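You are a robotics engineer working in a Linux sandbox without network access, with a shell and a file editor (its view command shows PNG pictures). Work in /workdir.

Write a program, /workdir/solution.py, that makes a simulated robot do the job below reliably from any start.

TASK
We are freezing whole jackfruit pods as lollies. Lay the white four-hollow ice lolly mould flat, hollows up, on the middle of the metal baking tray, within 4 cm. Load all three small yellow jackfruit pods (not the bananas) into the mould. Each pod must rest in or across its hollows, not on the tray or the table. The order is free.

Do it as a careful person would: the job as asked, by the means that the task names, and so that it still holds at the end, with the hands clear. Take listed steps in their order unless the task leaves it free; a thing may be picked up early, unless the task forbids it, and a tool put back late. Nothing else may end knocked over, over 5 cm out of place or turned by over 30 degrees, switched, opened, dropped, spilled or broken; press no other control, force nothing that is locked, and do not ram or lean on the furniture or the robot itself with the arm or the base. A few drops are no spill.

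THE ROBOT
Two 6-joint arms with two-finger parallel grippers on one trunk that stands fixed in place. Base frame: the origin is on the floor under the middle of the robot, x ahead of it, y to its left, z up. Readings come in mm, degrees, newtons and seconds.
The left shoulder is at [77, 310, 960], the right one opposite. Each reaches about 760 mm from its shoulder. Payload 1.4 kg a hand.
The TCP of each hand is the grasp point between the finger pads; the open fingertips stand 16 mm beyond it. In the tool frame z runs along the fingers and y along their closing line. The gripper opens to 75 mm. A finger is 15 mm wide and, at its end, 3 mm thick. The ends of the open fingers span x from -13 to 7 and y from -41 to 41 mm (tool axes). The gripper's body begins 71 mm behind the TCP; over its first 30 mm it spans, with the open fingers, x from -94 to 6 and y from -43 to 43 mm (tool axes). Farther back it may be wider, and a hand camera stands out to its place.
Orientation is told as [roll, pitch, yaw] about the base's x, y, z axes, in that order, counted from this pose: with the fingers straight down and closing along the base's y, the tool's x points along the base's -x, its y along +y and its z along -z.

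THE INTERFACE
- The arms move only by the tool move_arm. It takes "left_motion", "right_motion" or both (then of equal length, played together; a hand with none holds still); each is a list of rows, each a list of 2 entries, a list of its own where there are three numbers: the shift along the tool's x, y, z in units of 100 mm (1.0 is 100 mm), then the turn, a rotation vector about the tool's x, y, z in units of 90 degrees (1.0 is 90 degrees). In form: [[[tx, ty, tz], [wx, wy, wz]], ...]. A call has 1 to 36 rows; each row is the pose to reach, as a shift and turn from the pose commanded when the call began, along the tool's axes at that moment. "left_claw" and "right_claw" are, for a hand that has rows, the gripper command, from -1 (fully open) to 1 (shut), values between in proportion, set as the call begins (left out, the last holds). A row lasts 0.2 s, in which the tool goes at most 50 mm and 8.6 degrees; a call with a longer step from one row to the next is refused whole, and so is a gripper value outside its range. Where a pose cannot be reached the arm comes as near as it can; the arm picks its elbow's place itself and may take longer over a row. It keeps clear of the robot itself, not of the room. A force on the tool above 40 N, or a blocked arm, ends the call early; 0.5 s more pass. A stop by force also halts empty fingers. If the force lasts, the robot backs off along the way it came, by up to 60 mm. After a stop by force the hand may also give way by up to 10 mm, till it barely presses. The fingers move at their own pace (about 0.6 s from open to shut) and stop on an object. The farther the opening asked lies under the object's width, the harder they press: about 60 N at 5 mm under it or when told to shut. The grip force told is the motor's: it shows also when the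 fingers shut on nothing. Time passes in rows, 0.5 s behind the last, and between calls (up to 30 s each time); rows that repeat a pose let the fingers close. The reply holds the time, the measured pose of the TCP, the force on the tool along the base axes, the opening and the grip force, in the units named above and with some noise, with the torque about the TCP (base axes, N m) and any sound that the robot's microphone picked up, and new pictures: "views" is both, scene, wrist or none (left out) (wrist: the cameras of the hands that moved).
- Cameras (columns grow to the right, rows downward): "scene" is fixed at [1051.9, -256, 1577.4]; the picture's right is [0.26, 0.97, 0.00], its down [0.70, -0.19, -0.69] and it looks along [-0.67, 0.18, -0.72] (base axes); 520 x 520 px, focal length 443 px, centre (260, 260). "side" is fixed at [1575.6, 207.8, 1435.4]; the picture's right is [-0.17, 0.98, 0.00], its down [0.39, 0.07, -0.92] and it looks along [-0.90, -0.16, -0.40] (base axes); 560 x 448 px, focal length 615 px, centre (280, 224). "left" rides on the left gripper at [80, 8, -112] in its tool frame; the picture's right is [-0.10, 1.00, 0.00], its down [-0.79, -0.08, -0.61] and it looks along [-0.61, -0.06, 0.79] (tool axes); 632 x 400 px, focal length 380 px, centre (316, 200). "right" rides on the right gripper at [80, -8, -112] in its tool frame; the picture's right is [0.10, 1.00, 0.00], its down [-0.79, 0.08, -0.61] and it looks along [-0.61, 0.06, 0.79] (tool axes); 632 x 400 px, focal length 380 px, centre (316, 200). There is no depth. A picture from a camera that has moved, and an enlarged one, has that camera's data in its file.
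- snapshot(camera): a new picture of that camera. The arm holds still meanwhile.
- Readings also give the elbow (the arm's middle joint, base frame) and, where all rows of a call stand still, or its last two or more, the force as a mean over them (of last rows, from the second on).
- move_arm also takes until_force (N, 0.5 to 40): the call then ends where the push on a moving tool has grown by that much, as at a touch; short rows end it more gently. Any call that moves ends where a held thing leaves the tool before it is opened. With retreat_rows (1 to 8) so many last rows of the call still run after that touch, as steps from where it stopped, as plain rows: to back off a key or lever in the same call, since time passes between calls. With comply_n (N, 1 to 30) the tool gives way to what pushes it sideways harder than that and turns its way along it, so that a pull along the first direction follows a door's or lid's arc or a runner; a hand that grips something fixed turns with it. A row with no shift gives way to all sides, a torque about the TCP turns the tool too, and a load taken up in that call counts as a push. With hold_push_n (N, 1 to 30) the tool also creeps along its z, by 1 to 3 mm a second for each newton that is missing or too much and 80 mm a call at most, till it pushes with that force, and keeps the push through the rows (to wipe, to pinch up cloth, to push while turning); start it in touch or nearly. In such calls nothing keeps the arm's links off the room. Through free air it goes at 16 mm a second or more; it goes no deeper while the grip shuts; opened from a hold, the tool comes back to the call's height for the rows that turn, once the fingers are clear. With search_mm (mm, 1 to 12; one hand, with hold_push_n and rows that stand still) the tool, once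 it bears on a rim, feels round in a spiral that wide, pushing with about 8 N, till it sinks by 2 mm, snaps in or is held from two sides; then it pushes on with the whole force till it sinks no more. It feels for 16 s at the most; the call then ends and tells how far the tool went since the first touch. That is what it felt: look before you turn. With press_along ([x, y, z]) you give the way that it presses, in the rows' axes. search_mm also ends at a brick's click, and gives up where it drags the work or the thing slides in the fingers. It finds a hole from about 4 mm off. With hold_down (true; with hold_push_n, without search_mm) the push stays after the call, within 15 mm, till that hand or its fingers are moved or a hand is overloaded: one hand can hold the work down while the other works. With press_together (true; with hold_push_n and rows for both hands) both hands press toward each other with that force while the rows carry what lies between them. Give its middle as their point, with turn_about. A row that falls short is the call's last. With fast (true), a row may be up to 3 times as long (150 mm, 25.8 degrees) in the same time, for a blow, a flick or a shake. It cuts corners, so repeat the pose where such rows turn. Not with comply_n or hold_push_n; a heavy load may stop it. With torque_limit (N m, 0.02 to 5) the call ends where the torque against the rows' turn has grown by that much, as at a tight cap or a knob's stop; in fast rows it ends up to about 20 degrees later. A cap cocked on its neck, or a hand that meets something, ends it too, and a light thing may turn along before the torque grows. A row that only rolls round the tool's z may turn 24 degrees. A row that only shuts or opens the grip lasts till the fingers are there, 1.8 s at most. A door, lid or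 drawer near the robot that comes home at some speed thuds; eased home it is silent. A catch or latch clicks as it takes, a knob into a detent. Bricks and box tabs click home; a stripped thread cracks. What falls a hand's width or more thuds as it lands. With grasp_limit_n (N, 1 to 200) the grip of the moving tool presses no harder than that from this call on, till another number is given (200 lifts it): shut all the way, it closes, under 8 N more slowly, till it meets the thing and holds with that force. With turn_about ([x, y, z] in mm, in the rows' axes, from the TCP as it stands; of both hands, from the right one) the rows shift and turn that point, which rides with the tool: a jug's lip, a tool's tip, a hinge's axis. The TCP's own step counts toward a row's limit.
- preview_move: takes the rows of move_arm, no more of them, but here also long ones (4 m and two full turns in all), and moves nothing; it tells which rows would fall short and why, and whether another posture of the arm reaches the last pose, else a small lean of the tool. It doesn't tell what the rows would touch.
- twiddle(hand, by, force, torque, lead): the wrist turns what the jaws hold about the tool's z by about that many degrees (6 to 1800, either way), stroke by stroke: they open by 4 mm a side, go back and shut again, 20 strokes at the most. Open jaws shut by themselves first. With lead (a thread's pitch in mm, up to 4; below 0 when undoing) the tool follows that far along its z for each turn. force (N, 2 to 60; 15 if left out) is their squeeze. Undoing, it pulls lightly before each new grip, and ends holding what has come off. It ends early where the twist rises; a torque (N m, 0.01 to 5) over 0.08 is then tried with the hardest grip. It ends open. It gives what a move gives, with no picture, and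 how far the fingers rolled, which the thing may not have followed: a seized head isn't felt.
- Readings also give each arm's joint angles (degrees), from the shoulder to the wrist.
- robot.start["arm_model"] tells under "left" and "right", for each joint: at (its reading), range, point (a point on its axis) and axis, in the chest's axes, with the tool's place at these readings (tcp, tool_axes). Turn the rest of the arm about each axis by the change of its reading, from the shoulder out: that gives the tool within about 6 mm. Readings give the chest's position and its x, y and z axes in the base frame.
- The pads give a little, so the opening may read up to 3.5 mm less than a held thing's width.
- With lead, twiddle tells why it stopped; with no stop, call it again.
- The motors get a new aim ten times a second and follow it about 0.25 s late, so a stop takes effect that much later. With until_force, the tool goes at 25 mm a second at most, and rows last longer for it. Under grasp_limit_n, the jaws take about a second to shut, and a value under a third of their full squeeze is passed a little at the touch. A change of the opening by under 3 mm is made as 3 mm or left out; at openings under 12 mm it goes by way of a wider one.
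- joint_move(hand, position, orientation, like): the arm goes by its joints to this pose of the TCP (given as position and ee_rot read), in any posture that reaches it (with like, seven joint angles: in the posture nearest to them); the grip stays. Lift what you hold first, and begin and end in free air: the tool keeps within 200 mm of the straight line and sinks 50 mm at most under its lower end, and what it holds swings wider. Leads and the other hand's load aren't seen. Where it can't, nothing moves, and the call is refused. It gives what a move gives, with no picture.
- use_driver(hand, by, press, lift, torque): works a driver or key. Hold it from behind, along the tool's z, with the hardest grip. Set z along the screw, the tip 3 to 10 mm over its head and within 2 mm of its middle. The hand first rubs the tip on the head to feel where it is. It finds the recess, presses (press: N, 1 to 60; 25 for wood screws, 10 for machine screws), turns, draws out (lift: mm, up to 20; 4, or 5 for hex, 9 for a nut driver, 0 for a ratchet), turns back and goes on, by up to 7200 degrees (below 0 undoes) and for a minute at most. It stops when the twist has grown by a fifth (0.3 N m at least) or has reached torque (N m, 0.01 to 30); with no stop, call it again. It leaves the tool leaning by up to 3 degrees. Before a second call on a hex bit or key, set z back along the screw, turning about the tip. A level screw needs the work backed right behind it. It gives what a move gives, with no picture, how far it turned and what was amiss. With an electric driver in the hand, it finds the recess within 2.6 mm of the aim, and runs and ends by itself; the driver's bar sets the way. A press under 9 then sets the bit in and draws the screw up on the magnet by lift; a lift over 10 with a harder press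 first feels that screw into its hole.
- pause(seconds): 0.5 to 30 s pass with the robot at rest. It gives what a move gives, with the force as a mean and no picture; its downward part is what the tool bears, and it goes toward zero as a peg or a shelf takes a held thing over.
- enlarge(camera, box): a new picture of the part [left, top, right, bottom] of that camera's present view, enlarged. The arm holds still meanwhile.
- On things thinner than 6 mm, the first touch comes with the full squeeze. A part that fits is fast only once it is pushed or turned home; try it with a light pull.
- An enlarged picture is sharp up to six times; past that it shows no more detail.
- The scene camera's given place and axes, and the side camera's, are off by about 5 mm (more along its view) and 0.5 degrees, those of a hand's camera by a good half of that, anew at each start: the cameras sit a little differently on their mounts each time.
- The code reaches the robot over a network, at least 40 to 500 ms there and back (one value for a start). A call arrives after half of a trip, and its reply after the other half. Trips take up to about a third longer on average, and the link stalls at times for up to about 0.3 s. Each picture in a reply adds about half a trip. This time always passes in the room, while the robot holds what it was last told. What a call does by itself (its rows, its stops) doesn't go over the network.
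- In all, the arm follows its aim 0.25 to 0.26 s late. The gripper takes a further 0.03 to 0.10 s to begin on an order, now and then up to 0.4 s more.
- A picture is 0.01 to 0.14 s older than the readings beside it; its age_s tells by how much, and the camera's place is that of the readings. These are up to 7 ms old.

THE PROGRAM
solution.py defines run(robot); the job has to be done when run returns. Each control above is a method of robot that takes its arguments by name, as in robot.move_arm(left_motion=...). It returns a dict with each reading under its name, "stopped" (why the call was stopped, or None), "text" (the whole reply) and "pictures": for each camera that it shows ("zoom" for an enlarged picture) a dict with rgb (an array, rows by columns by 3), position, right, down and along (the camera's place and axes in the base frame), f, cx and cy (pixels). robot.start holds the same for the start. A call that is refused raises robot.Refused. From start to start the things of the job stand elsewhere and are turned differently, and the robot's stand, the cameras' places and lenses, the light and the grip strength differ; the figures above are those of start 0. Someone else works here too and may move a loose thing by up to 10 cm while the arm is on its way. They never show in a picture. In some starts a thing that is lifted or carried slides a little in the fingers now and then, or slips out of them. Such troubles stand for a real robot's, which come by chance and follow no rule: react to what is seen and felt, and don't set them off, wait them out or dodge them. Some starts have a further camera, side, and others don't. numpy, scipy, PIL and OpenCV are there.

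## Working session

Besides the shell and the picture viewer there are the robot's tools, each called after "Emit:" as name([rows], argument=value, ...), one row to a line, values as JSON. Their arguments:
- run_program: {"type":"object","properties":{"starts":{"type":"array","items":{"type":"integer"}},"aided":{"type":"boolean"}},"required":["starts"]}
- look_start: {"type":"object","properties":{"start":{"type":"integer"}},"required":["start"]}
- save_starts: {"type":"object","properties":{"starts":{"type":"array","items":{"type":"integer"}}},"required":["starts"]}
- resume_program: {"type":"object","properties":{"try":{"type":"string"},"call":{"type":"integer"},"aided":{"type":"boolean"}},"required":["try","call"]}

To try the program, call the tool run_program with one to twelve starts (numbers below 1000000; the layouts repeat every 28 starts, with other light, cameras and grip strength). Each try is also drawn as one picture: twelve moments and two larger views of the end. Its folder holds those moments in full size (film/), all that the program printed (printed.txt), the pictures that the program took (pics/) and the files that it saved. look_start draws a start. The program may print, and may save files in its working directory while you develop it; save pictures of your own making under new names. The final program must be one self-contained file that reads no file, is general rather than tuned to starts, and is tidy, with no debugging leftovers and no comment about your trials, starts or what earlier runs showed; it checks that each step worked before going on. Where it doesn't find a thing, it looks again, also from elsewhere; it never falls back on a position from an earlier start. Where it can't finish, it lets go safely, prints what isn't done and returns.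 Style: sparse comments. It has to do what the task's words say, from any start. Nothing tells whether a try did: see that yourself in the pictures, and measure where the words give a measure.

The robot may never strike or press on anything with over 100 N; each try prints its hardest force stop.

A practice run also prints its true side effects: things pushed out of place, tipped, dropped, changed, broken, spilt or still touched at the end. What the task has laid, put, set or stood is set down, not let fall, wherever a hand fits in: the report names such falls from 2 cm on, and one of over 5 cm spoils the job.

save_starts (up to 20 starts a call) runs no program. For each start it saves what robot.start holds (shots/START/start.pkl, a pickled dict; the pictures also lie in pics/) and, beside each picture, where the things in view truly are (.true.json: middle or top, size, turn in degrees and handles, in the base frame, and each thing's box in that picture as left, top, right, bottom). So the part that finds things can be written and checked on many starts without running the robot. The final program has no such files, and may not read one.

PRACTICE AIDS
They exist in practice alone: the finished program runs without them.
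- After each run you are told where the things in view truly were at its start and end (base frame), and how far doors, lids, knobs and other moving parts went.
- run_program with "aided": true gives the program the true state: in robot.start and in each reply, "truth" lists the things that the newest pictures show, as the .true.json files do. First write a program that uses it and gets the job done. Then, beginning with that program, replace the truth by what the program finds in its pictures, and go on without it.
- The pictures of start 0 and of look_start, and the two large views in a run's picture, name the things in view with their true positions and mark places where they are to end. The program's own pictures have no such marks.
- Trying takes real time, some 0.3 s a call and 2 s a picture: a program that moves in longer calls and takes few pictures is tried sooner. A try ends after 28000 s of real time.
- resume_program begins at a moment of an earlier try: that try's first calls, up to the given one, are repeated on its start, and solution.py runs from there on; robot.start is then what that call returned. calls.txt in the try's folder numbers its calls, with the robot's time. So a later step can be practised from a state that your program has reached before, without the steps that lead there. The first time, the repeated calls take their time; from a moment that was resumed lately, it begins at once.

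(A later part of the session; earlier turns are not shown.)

View /workdir/v/a.png

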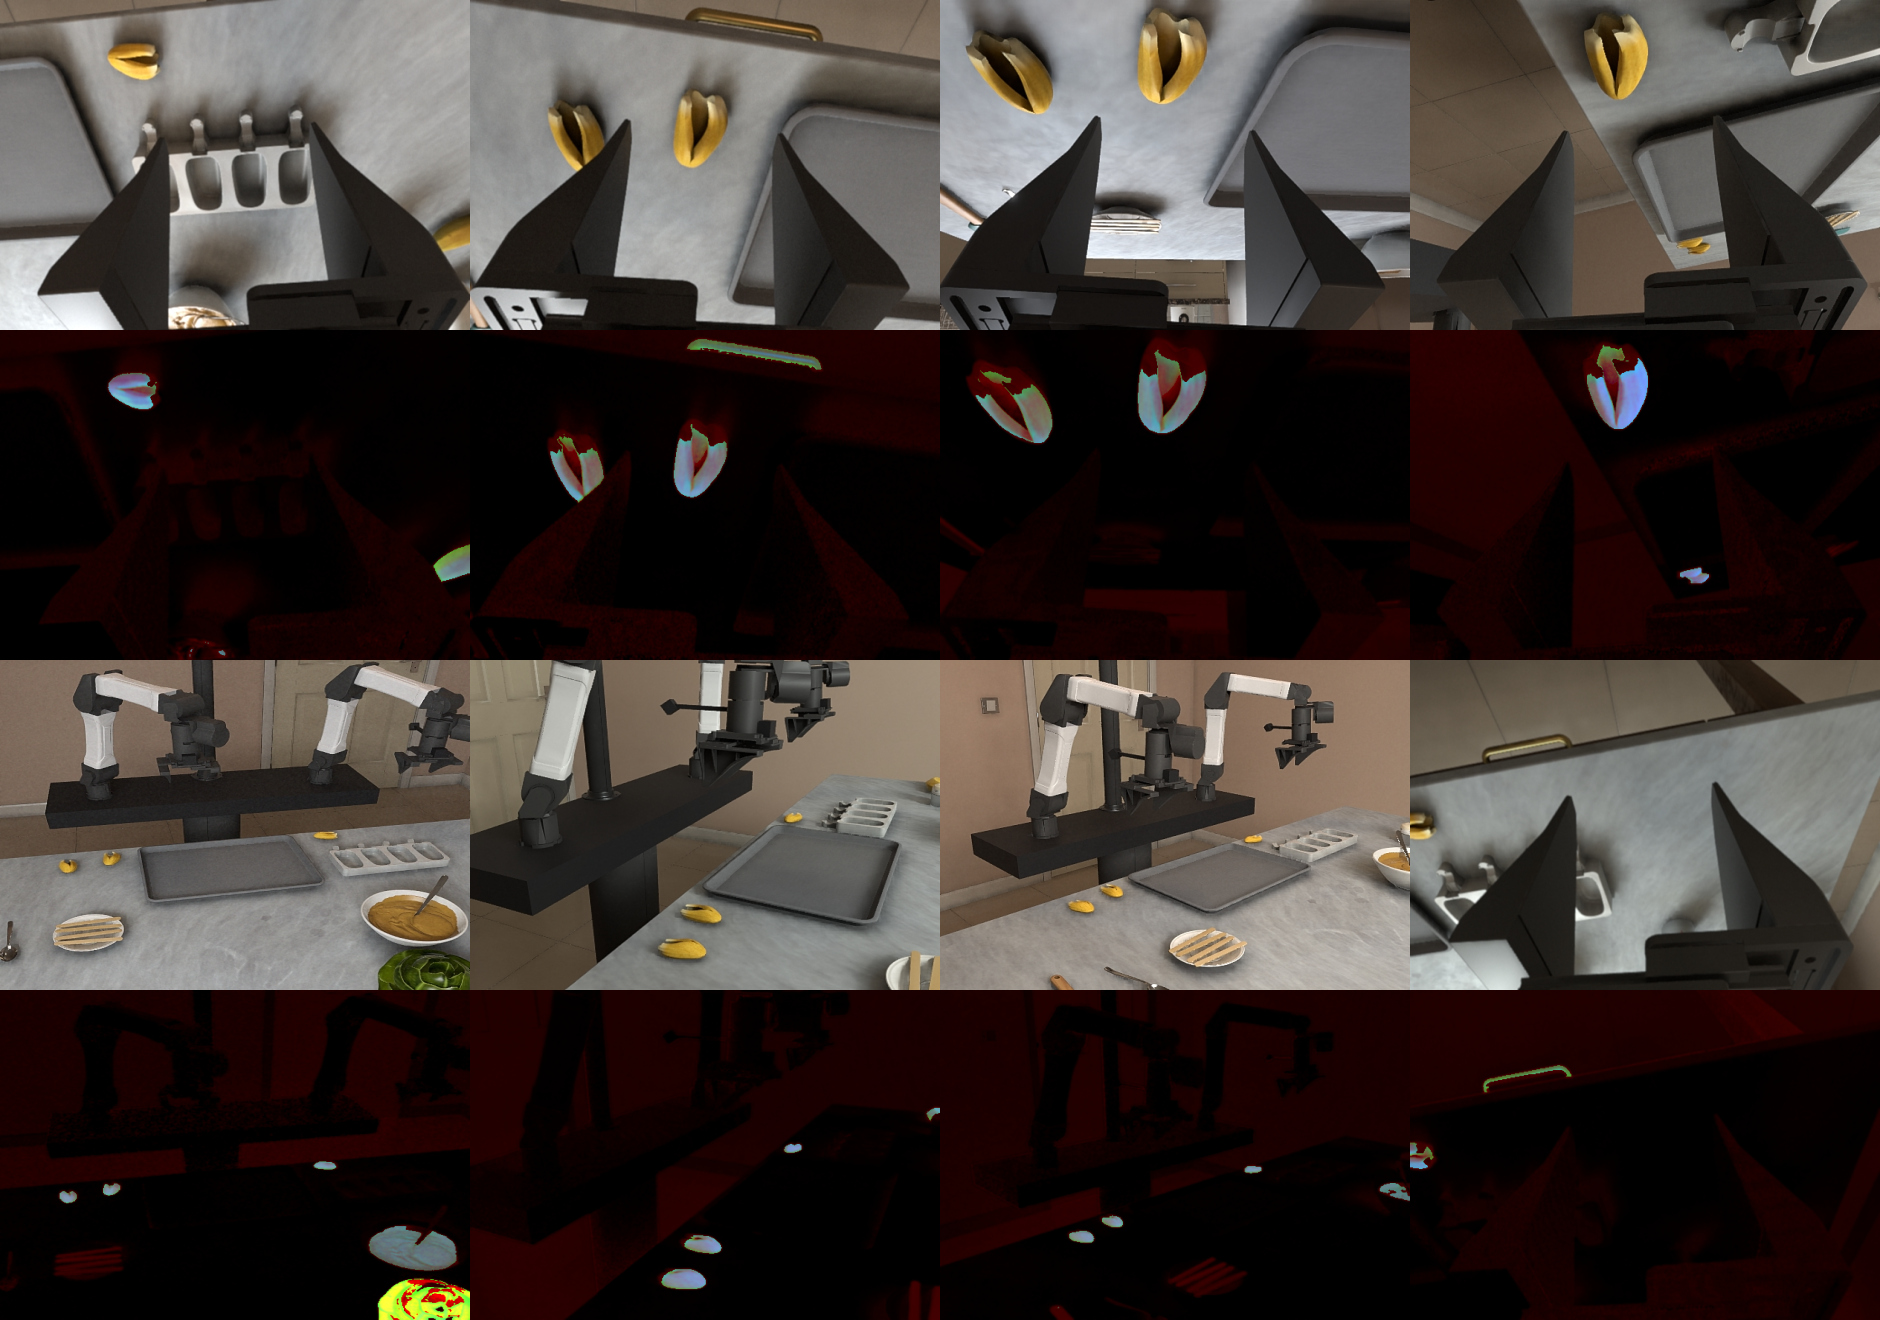

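```bash
cd /workdir; ls; cat src/a_head.py src/b_view.py src/d_arm.py
```

```text
kin.py
lib0.py
mont.py
outl.py
per.py
pics
rect.py
runs
shots
solution.py
src
start0
t1.py
t2.py
t3.py
t4.py
t5.py
t6.py
t7.py
t8.py
t9.py
tab.py
v
vis0.py
"""Lay the lolly mould on the middle of the baking tray and load three jackfruit pods into it.

Lengths are in mm, angles in degrees. The fixed cameras find things roughly; every grasp and
every release is aimed with the camera of the hand that makes it.
"""
from dataclasses import dataclass, field, replace
from itertools import product

import cv2
import numpy as np
from scipy.interpolate import splev, splprep
from scipy.ndimage import gaussian_filter1d, map_coordinates
from scipy.optimize import least_squares
from scipy.spatial.transform import Rotation

HANDS = ("left", "right")
TABLE_Z = 800.0
UP = np.array([0.0, 0.0, 1.0])
FINGERS_DOWN = np.diag([-1.0, 1.0, -1.0])

TRAY_HALF = np.array([130.0, 180.0])
TRAY_FLOOR_HALF = np.array([112.5, 162.5])
TRAY_RIM, TRAY_FLOOR = 18.0, 4.0

# Mould frame: origin in the middle of the top face, x along the hollows, away from the stick tabs.
MOULD_HALF = np.array([49.0, 120.3])
MOULD_HEIGHT, MOULD_TABS, HOLLOW_PITCH, HOLLOW_DEPTH = 26.0, 36.0, 60.8, 22.0
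MOULD_MIDDLE = np.array([-MOULD_TABS / 2, 0.0, 0.0])
HOLLOW_Y = (np.arange(4) - 1.5) * HOLLOW_PITCH
HOLLOW_SIDE = [(45.0, 0), (44.6, 3.9), (43.8, 7.9), (42.1, 12.1), (38.5, 16), (32.4, 19.1), (24.5, 20.7),
               (16.4, 21.5), (8.8, 22), (1.3, 22.4), (-6.5, 22.8), (-15, 23), (-24.4, 22.9), (-32.9, 21),
               (-38.5, 17.2), (-41.2, 12.6), (-41.8, 8), (-42, 3.9), (-42, 0)]

POD_HALF = np.array([28.5, 19.0, 10.5])

# A finger's outline as its camera sees it: tool x, distance out from the pad, tool z.
FINGER = np.array([(-50, 1.9, -34.7), (-7.3, 0.1, 14.9), (6.5, 0.1, 16), (6.5, 2.7, 16), (6.3, 7.6, -10.7),
                   (6.7, 24.6, -52)])
TIP = np.array([0.0, 0.0, 16.0])
FULL_OPENING = 75.0


# ---------------------------------------------------------------- geometry

def turn(axis, degrees):
    return Rotation.from_euler(axis, degrees, degrees=True).as_matrix()


def rotvec(R):
    return Rotation.from_matrix(R).as_rotvec(degrees=True)


def from_rotvec(w):
    return Rotation.from_rotvec(w, degrees=True).as_matrix()


def wrap(angle, period=360.0):
    return (angle + period / 2) % period - period / 2


def tool_axes(yaw, lean):
    """Fingers down, turned by yaw, their tips leaning forward; the closing line stays level."""
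    return turn("z", yaw) @ turn("y", -lean) @ FINGERS_DOWN


@dataclass
class Pose:
    p: np.ndarray
    R: np.ndarray = field(default_factory=lambda: np.eye(3))

    @staticmethod
    def flat(x, y, z, yaw):
        return Pose(np.array([x, y, z], float), turn("z", yaw))

    def __call__(self, points):
        return np.asarray(points, float) @ self.R.T + self.p

    def __matmul__(self, other):
        return Pose(self(other.p), self.R @ other.R)

    def inverse(self):
        return Pose(-self.R.T @ self.p, self.R.T)

    def shifted(self, by):
        return Pose(self.p + by, self.R)

    @property
    def yaw(self):
        return float(np.degrees(np.arctan2(-self.R[0, 1], self.R[1, 1])))

    @property
    def tilt(self):
        return float(np.degrees(np.arccos(min(1.0, abs(self.R[2, 2])))))


# ---------------------------------------------------------------- pictures

@dataclass
class View:
    """A picture with its camera (x right, y down, z along) and the pixels that show the room."""
    rgb: np.ndarray
    camera: Pose
    f: float
    centre: np.ndarray
    clear: np.ndarray

    @staticmethod
    def of(picture):
        axes = np.array([picture[k] for k in ("right", "down", "along")], float).T
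        camera = Pose(np.array(picture["position"], float), Rotation.from_matrix(axes).as_matrix())
        rgb = np.ascontiguousarray(picture["rgb"], np.uint8)
        return View(rgb, camera, float(picture["f"]), np.array([picture["cx"], picture["cy"]], float),
                    np.ones(rgb.shape[:2], np.uint8))

    def project(self, points):
        q = (np.asarray(points, float) - self.camera.p) @ self.camera.R
        return self.centre + self.f * q[..., :2] / np.maximum(q[..., 2:], 1e-3)

    def on_plane(self, pixels, z):
        q = (np.asarray(pixels, float) - self.centre) / self.f
        ray = np.concatenate([q, np.ones_like(q[..., :1])], -1) @ self.camera.R.T
        return self.camera.p + ray * (z - self.camera.p[2]) / np.minimum(ray[..., 2:], -1e-3)

    def shows(self, pixels):
        return map_coordinates(self.clear, [pixels[..., 1] - 0.5, pixels[..., 0] - 0.5], order=0) > 0

    def grey(self):
        return self.rgb.astype(np.float32).mean(2)

    def balanced(self):
        """The colours, scaled so that the worktop comes out as (1, 1, 1)."""
        rgb = cv2.GaussianBlur(self.rgb.astype(np.float32), (0, 0), 0.8) + 1
        sample = rgb[::4, ::4][self.clear[::4, ::4] > 0]
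        sample = sample[sample.mean(1) >= np.median(sample.mean(1))]
        blueness = sample[:, 2] / sample[:, 0]
        return rgb / np.median(sample[blueness >= np.percentile(blueness, 60)], axis=0)

    def greys_only(self):
        """The view without the floor, the black robot and coloured things."""
        rgb = self.balanced()
        other = (rgb[..., 0] > 1.25 * rgb[..., 2] + 0.02) | (rgb.mean(2) < 0.3)
        other = cv2.morphologyEx(other.astype(np.uint8), cv2.MORPH_OPEN, np.ones((3, 3)))
        return replace(self, clear=self.clear & (1 - cv2.dilate(other, np.ones((5, 5)))))


@dataclass
class Edges:
    """Points on a thing's edges with tangents; if sided, the brighter side lies to the tangent's right."""
    points: np.ndarray
    tangents: np.ndarray
    sided: bool

    @staticmethod
    def along(lines, step, sided=True):
        points, tangents = [], []
        for line in lines:
            line = np.asarray(line, float)
            line = np.pad(line, ((0, 0), (0, 3 - line.shape[1])))
            run = np.r_[0, np.cumsum(np.linalg.norm(np.diff(line, axis=0), axis=1))]
            n = max(1, round(run[-1] / step))
            at = (np.arange(n) + 0.5) * run[-1] / n
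            k = np.searchsorted(run, at) - 1
            tangent = (line[k + 1] - line[k]) / (run[k + 1] - run[k])[:, None]
            points.append(line[k] + tangent * (at - run[k])[:, None])
            tangents.append(tangent)
        return Edges(np.vstack(points), np.vstack(tangents), sided)


def mould_edges():
    side = np.array(HOLLOW_SIDE, float)
    spline, _ = splprep(np.r_[side, side[-2::-1] * [1, -1]].T, s=0, per=True)
    hollow = np.array(splev(np.linspace(0, 1, 200), spline)).T
    a, b = MOULD_HALF
    lines = [hollow + [0, y] for y in HOLLOW_Y]
    lines += [[(a, b - 9), (a, 9 - b)], [(a - 9, -b), (9 - a, -b)], [(9 - a, b), (a - 9, b)]]
    lines += [[(-a, y + 12), (-a, y + HOLLOW_PITCH - 12)] for y in HOLLOW_Y[:3]]
    return Edges.along(lines, 3.0)


def rounded_box(half, radius, z):
    outline = []
    for k, signs in enumerate([(1, 1), (-1, 1), (-1, -1), (1, -1)]):
        t = np.radians(90 * k + np.linspace(0, 90, 10))
        corner = (half - radius) * signs + radius * np.c_[np.cos(t), np.sin(t)]
        outline += [(x, y, z) for x, y in corner]
    return outline + outline[:1]


def tray_edges(eye=None):
    """The rim's two edges and, given the eye's place in the tray's frame, the floor's where it shows."""
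    inner = TRAY_HALF - 6.5
    rim = Edges.along([rounded_box(TRAY_HALF, 20, -1.5), rounded_box(inner, 14, 0)], 4.0, sided=False)
    if eye is None:
        return rim
    floor = Edges.along([rounded_box(TRAY_FLOOR_HALF, 8, TRAY_FLOOR - TRAY_RIM)], 4.0)
    ray = eye - floor.points
    shown = (abs(floor.points - ray * floor.points[:, 2:] / ray[:, 2:])[:, :2] < inner - 5).all(1)
    return Edges(np.r_[rim.points, floor.points[shown]], np.r_[rim.tangents, floor.tangents[shown]], False)


def finger_edges(opening):
    one = FINGER + [0, opening / 2, 0]
    return Edges.along([one[::-1], one * [1, -1, 1]], 0.8)


MOULD_EDGES = mould_edges()


@dataclass
class Fit:
    pose: Pose
    agree: float  # share of the visible edge points that lie on an edge of the picture
    seen: float  # share of the edge points that are visible

    @property
    def score(self):
        return self.agree * np.sqrt(self.seen)


def fit_edges(view, edges, pose, spread, pivot=None, reach=8.0):
    """Move pose till the edges lie on the picture's; spread is its doubt in x, y, z and turns about pivot."""
    grey = cv2.GaussianBlur(view.grey(), (0, 0), 0.6)
    prior = np.diag(np.asarray(spread, float) ** -2.0)
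    pivot = pose.p if pivot is None else pivot
    moved = np.zeros(6)
    for span in np.maximum(reach * np.array([1, 0.7, 0.5, 0.3, 0.2, 0.1]), 2.5):
        X = pose(edges.points)
        uv = view.project(X)
        t = view.project(X + 0.1 * edges.tangents @ pose.R.T) - uv
        normal = np.c_[-t[:, 1], t[:, 0]] / (np.linalg.norm(t, axis=1, keepdims=True) + 1e-9)
        s = 0.5 * np.arange(-int(2 * span) - 4, int(2 * span) + 5)
        probes = uv[:, None] + s[:, None] * normal[:, None]
        profile = map_coordinates(grey, [probes[..., 1] - 0.5, probes[..., 0] - 0.5], order=1, mode="nearest")
        shown = view.shows(probes)
        rise = 2 * gaussian_filter1d(profile, 1.2, order=1) / (profile.mean(1, keepdims=True) + 20) * shown
        rise = rise if edges.sided else abs(rise)
        k = np.argmax((rise * np.exp(-0.5 * (s / span) ** 2))[:, 2:-2], 1) + 2
        before, peak, after = (rise[np.arange(len(k)), k + d] for d in (-1, 0, 1))
        offset = s[k] + 0.5 * np.clip(0.5 * (before - after) / np.minimum(before - 2 * peak + after, -1e-6), -1, 1)
        visible = shown[:, len(s) // 2]
        found = visible & (peak > 0.012) & (peak >= before) & (peak >= after)
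        motions = list(np.eye(3)) + [np.cross(np.radians(axis), X - pivot - moved[:3]) for axis in np.eye(3)]
        J = np.stack([((view.project(X + 0.01 * m) - uv) * normal).sum(1) * 100 for m in motions], 1)
        step = np.zeros(6)
        for scale in np.maximum(span * np.array([1, 0.6, 0.4, 0.3]), 0.8):
            weight = 0.1 * found * np.minimum(peak / 0.04, 1) / (1 + ((offset - J @ step) / scale) ** 2) ** 2
            step = np.linalg.solve(J.T @ (weight[:, None] * J) + prior, J.T @ (weight * offset) - prior @ moved)
        R, about = from_rotvec(step[3:]), pivot + moved[:3]
        pose = Pose(R @ (pose.p - about) + about + step[:3], R @ pose.R)
        moved += step
    agree = (found * np.exp(-0.5 * (offset - J @ step) ** 2)).sum() / max(visible.sum(), 1)
    return Fit(pose, float(agree), float(visible.mean()))


def search_edges(view, edges, z, centre, half, yaws, cell=3.0, keep=5):
    """Likeliest flat poses of a thing whose edges lie at height z, within half (x, y) of centre."""
    def directions(g):
        return g if edges.sided else np.stack([g[..., 0] ** 2 - g[..., 1] ** 2, 2 * g[..., 0] * g[..., 1]], -1)

    r = int(np.linalg.norm(edges.points, axis=1).max() / cell) + 2
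    n = (np.asarray(half) * np.ones(2) / cell).astype(int)
    x, y = (centre[i] + cell / 2 * np.arange(-2 * (n[i] + r), 2 * (n[i] + r) + 1) for i in (0, 1))
    uv = view.project(np.stack(np.broadcast_arrays(x[:, None], y, z), -1)).clip(-9, 9999).astype(np.float32)
    top = cv2.remap(view.grey(), uv[..., 0] - 0.5, uv[..., 1] - 0.5, cv2.INTER_LINEAR,
                    borderMode=cv2.BORDER_REPLICATE)
    top = cv2.GaussianBlur(np.log(top + 20), (0, 0), 2.0)[::2, ::2]
    shown = cv2.erode(view.shows(uv)[::2, ::2].astype(np.uint8), np.ones((3, 3)))
    slope = np.dstack(np.gradient(top)) * shown[..., None]
    slope = directions(slope / np.sqrt((slope ** 2).sum(2, keepdims=True) + 0.02 ** 2)).astype(np.float32)
    peaks = []
    for yaw in yaws:
        R = turn("z", yaw)
        at = np.rint((edges.points @ R.T)[:, :2] / cell).astype(int) + r
        template = np.zeros((2 * r + 1, 2 * r + 1, 2), np.float32)
        np.add.at(template, tuple(at.T), directions(np.cross(edges.tangents @ R.T, UP)[:, :2]))
        match = cv2.matchTemplate(slope, template, cv2.TM_CCORR)
        tops = np.argwhere(match == cv2.dilate(match, np.ones((9, 9))))
        for i, j in tops[np.argsort(-match[tuple(tops.T)])[:3]]:
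            peaks.append((match[i, j], centre[0] + cell * (i - n[0]), centre[1] + cell * (j - n[1]), yaw))
    best = []
    for _, px, py, yaw in sorted(peaks, reverse=True):
        if all(np.hypot(px - q.p[0], py - q.p[1]) > 15 or abs(wrap(yaw - q.yaw)) > 12 for q in best):
            best.append(Pose.flat(px, py, z, yaw))
            if len(best) == keep:
                break
    return best


# ---------------------------------------------------------------- arms

class Setback(Exception):
    """A step did not work; the job is looked at afresh."""


class Reach:
    """Closed-form check of how much room an arm's joints have left at a pose."""

    def __init__(self, model, chest):
        base, shoulder, _, elbow, pitch, swing, roll = chest(model["point"])
        tool = chest @ Pose(np.array(model["tcp"], float), np.array(model["tool_axes"], float).T)
        wrist = roll + tool.R[:, 2] * ((swing - roll) @ tool.R[:, 2])
        self.base = np.r_[base[:2], shoulder[2]]
        self.wrist = tool.inverse()(wrist)
        self.links = np.linalg.norm(np.diff([self.base, shoulder, elbow, pitch, wrist], axis=0), axis=1)
        self.pitch_limit, self.roll_limit = model["range"][4][1], model["range"][6][1]
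        self.pitch_zero = self.posture(tool)[1] - model["at"][4]

    def posture(self, tool):
        hip, upper, fore, neck = self.links
        w = tool(self.wrist) - self.base
        out = np.r_[w[:2], 0] / np.hypot(*w[:2])
        pointing = np.arctan2(tool.R[:, 2] @ out, tool.R[2, 2]) % (2 * np.pi)
        r, h = w @ out - hip - neck * np.sin(pointing), w[2] - neck * np.cos(pointing)
        d = np.hypot(r, h)
        forearm = np.arctan2(r, h) + np.arccos(np.clip((d * d + fore ** 2 - upper ** 2) / (2 * d * fore), -1, 1))
        swing_axis = out * np.cos(pointing) - UP * np.sin(pointing)
        roll = np.arccos(np.clip(tool.R[:, 0] @ swing_axis, -1, 1))
        return upper + fore - d, np.degrees(pointing - forearm), np.degrees(roll)

    def slack(self, tool):
        """About how many mm are left to the nearest limit."""
        stretch, pitch, roll = self.posture(tool)
        return min(stretch, 3 * (self.pitch_limit - abs(pitch - self.pitch_zero)), 2 * (self.roll_limit - roll))
```

```bash
cd /workdir; cat t8.py; echo ------; cat t4.py; echo ------; cat t5.py; echo -----; cat t9.py; echo ----; cat lib0.py; nproc; free -g
```

```text
from t6 import *
from PIL import Image
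def tool_of(o,h): return Pose(np.array(o[h+'_position']),Rotation.from_euler('xyz',o[h+'_ee_rot'],degrees=True).as_matrix()@FINGERS_DOWN)
def mount(o,h):
    v=tool_view(o,h)
    F=[fit_edges(v,finger_edges(o[h+'_opening']),Pose(np.array([dx,dy,dz*1.])),(4,4,4,.1,.1,.1),pivot=v.camera.p,reach=12) for dx,dy,dz in[(0,0,0),(5,0,-4),(-5,0,4)]]
    return max(F,key=lambda f:f.score)
def hand_view(o,h,m):
    v=tool_view(o,h); v=replace(v,camera=m.inverse()@v.camera); cl=np.ones_like(v.clear); op=o[h+'_opening']
    for g in(1,-1):
        P=np.r_[FINGER,[[7,26,-70],[7,0,-75],[-94,0,-70]]]
        cv2.fillPoly(cl,[np.rint(v.project((P+[0,op/2,0])*[1,g,1])).astype(np.int32)],0)
    cv2.fillPoly(cl,[np.rint(v.project([[7,-75,-66],[7,75,-66],[7,75,-100],[7,-75,-100]])).astype(np.int32)],0)
    return replace(v,camera=tool_of(o,h)@v.camera,clear=cv2.erode(cl,np.ones((9,9))))
if __name__=='__main__':
  ims=[]
  for i in(1,2,3,6,11,16,19,20):
    L=pickle.load(open(f'runs/005_start{i}/log.pkl','rb')); T={t['name']:t for t in L[0][1]['truth']}
    for h in HANDS:
        V=[o for t,o in L if t=='view_'+h]; M=[mount(o,h) for o in [L[0][1]]+V]; m=max(M,key=lambda f:f.score)
        print(i,h,np.round(m.pose.p,1),'agree',[round(f.agree,2) for f in M],'sd',np.std([f.pose.p for f in M],0).round(2))
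        for o in V:
            T.update({t['name']:t for t in o['truth']})
            v=hand_view(o,h,m.pose); tool=tool_of(o,h)
            mo=T['ice lolly mould']; MP=Pose.flat(*mo['centre'][:2],826,mo['yaw']+90)@Pose(np.array([18.,0,0])); TP=Pose.flat(*T['baking tray']['centre'][:2],818,0)
            E=MOULD_EDGES;P=MP
            if v.shows(v.project(MP(E.points))).mean()<.3: P=TP;E=tray_edges(P.inverse()(v.camera.p))
            if v.shows(v.project(P(E.points))).mean()<.25: continue
            F=[]
            for w in product((-3,0,3),(-4,-2,0,2),(0,)):
                R=from_rotvec(w); F.append(fit_edges(v,E,Pose(R@(P.p-tool.p)+tool.p,R@P.R),(6,6,6,4,4,4),pivot=tool.p,reach=14))
            f=max(F,key=lambda f:f.score); C=P@f.pose.inverse()
            print('   ','M' if P is MP else 'T',tool.p.round(),np.round(o[h+'_ee_rot'][1:]),'d',(C(tool.p)-tool.p).round(1),'w',rotvec(C.R).round(1),f'{f.agree:.2f} {f.seen:.2f}')
------
from per import *
import pickle,json,time,glob,sys
def truth(i):
    th={}
    for f in glob.glob(f'shots/{i}/pics/*.true.json'):
        for t in json.load(open(f))['things']: th[(t['name'],tuple(t.get('centre',t.get('top'))))]=t
    return list(th.values())
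if __name__=='__main__':
  for i in range(40):
    s=pickle.load(open(f'shots/{i}/start.pkl','rb')); T={t['name']:t for t in truth(i)}
    o=f'{i:2}'
    for cam in('scene','side'):
        v=View.of(s['pictures'][cam])
        for name,E,z,yaws,off in(('ice lolly mould',MOULD_EDGES,826,range(0,360,5),18),('baking tray',TRAY_EDGES,818,range(-90,90,3),0)):
            t0=time.time()
            c=search_edges(v,E,z,(580,0),(260,620),yaws,cell=3 if off else 4)
            F=sorted([fit_edges(v,E,p,(8,8,8,.5,.5,3),reach=4) for p in c],key=lambda f:-f.score)
            f=F[0]; p=v.on_plane(v.project(f.pose.p),z)
            e=p-T[name]['centre']-[off,0,0]
            o+=f' |{e[0]:4.0f}{e[1]:4.0f} {f.pose.yaw:4.0f} {f.agree:.2f} {F[1].agree:.2f}'
    print(o,f'{time.time()-t0:.1f}')
------
from t4 import *
rows=[]
for i in range(40):
    s=pickle.load(open(f'shots/{i}/start.pkl','rb')); T={t['name']:t for t in truth(i)}
    o=f'{i:2}'
    for cam in('scene','side'):
        v=View.of(s['pictures'][cam]).greys_only()
        c=search_edges(v,tray_edges(),818,(580,0),(260,620),range(-90,90,2),cell=3,keep=6)
        F=sorted([fit_edges(v,tray_edges(p.inverse()(v.camera.p)),p,(8,8,8,.5,.5,3),reach=3) for p in c],key=lambda f:-f.score)
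        f=F[0]; p=v.on_plane(v.project(f.pose.p),818)
        e=p-T['baking tray']['centre']
        o+=f' |{e[0]:4.0f}{e[1]:4.0f} {f.pose.yaw:3.0f} {f.agree:.2f} {F[1].agree:.2f}'
    rows.append(o)
for a,b in zip(rows[:20],rows[20:]): print(a,'   ',b)
-----
from t8 import *
def yel(v):
    b=v.balanced(); r,g,bl=b[...,0],b[...,1],b[...,2]
    return (g-bl)/(r+.05), g/r, r
ims=[]
def add(v,box=None):
    c,hue,r=yel(v)
    m=(c>.3)&(r>.25)
    out=np.dstack([np.clip(c,0,1)*255,np.clip((hue-.5)*2,0,1)*255*m,np.clip(r/2,0,1)*255*m]).astype(np.uint8)
    ims.append(np.vstack([cv2.resize(x,(470,330),interpolation=cv2.INTER_AREA) for x in(v.rgb,out)]))
    n,lab,st,ce=cv2.connectedComponentsWithStats(m.astype(np.uint8))
    print([(tuple(ce[k].astype(int).tolist()),int(st[k,4]),*[round(float(np.percentile(x[lab==k],75)),2) for x in(c,hue,r)]) for k in range(1,n) if st[k,4]>60])
L=pickle.load(open('runs/003_start0/log.pkl','rb')); add(View.of([o for t,o in L if t=='view'][0]['pictures']['left']))
for i,h,k in((16,'right',0),(11,'right',1),(6,'left',3)):
    L=pickle.load(open(f'runs/005_start{i}/log.pkl','rb')); add(View.of([o for t,o in L if t=='view_'+h][k]['pictures'][h]))
for i,c in((20,'scene'),(35,'side'),(7,'side'),(35,'left')): add(View.of(pickle.load(open(f'shots/{i}/start.pkl','rb'))['pictures'][c]))
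Image.fromarray(np.vstack([np.hstack(ims[:4]),np.hstack(ims[4:])])).save('v/a.png')
----
import numpy as np, pickle
from scipy.spatial.transform import Rotation as Rot
R0=np.diag([-1.,1,-1])
def rpy(r): return Rot.from_euler('xyz',r,degrees=True).as_matrix()@R0
class Bot:
    def __init__(s,robot):
        s.r=robot; s.last=robot.start; s.log=[('start',robot.start)]
    def call(s,name,tag='',**kw):
        o=getattr(s.r,name)(**kw); s.log.append((tag or name,o))
        for k,v in o.items():
            if k.endswith('position'): s.last=dict(s.last,**o); break
        return o
    def pose(s,h): return np.array(s.last[h+'_position']),rpy(s.last[h+'_ee_rot'])
    def go(s,h,p,e,step=40,hold=1,tag='',**kw):
        p0,Ra=s.pose(h); R=rpy(e)
        d=Ra.T@(np.array(p,float)-p0); w=Rot.from_matrix(Ra.T@R).as_rotvec(degrees=True)
        n=int(max(1,np.ceil(np.linalg.norm(d)/step),np.ceil(np.linalg.norm(w)/8)))
        rows=[[(d*k/n/100).tolist(),(w*k/n/90).tolist()] for k in range(1,n+1)]
        rows+=[rows[-1]]*hold
        o=s.call('move_arm',tag,**{h+'_motion':rows},**kw)
        print(tag,h,np.round(p),e,'->',o[h+'_position'],o[h+'_ee_rot'],'F',o[h+'_force'],o[h+'_opening'],o[h+'_finger_force'],o['stopped'])
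        return o
    def save(s): pickle.dump(s.log,open('log.pkl','wb'))
def proj(c,P):
    d=np.asarray(P,float)-c['position']; z=d@c['along']
    return np.stack([c['cx']+c['f']*(d@c['right'])/z,c['cy']+c['f']*(d@c['down'])/z],-1)
2
               total        used        free      shared  buff/cache   available
Mem:               3           0           3           0           0           3
Swap:              0           0           0
```

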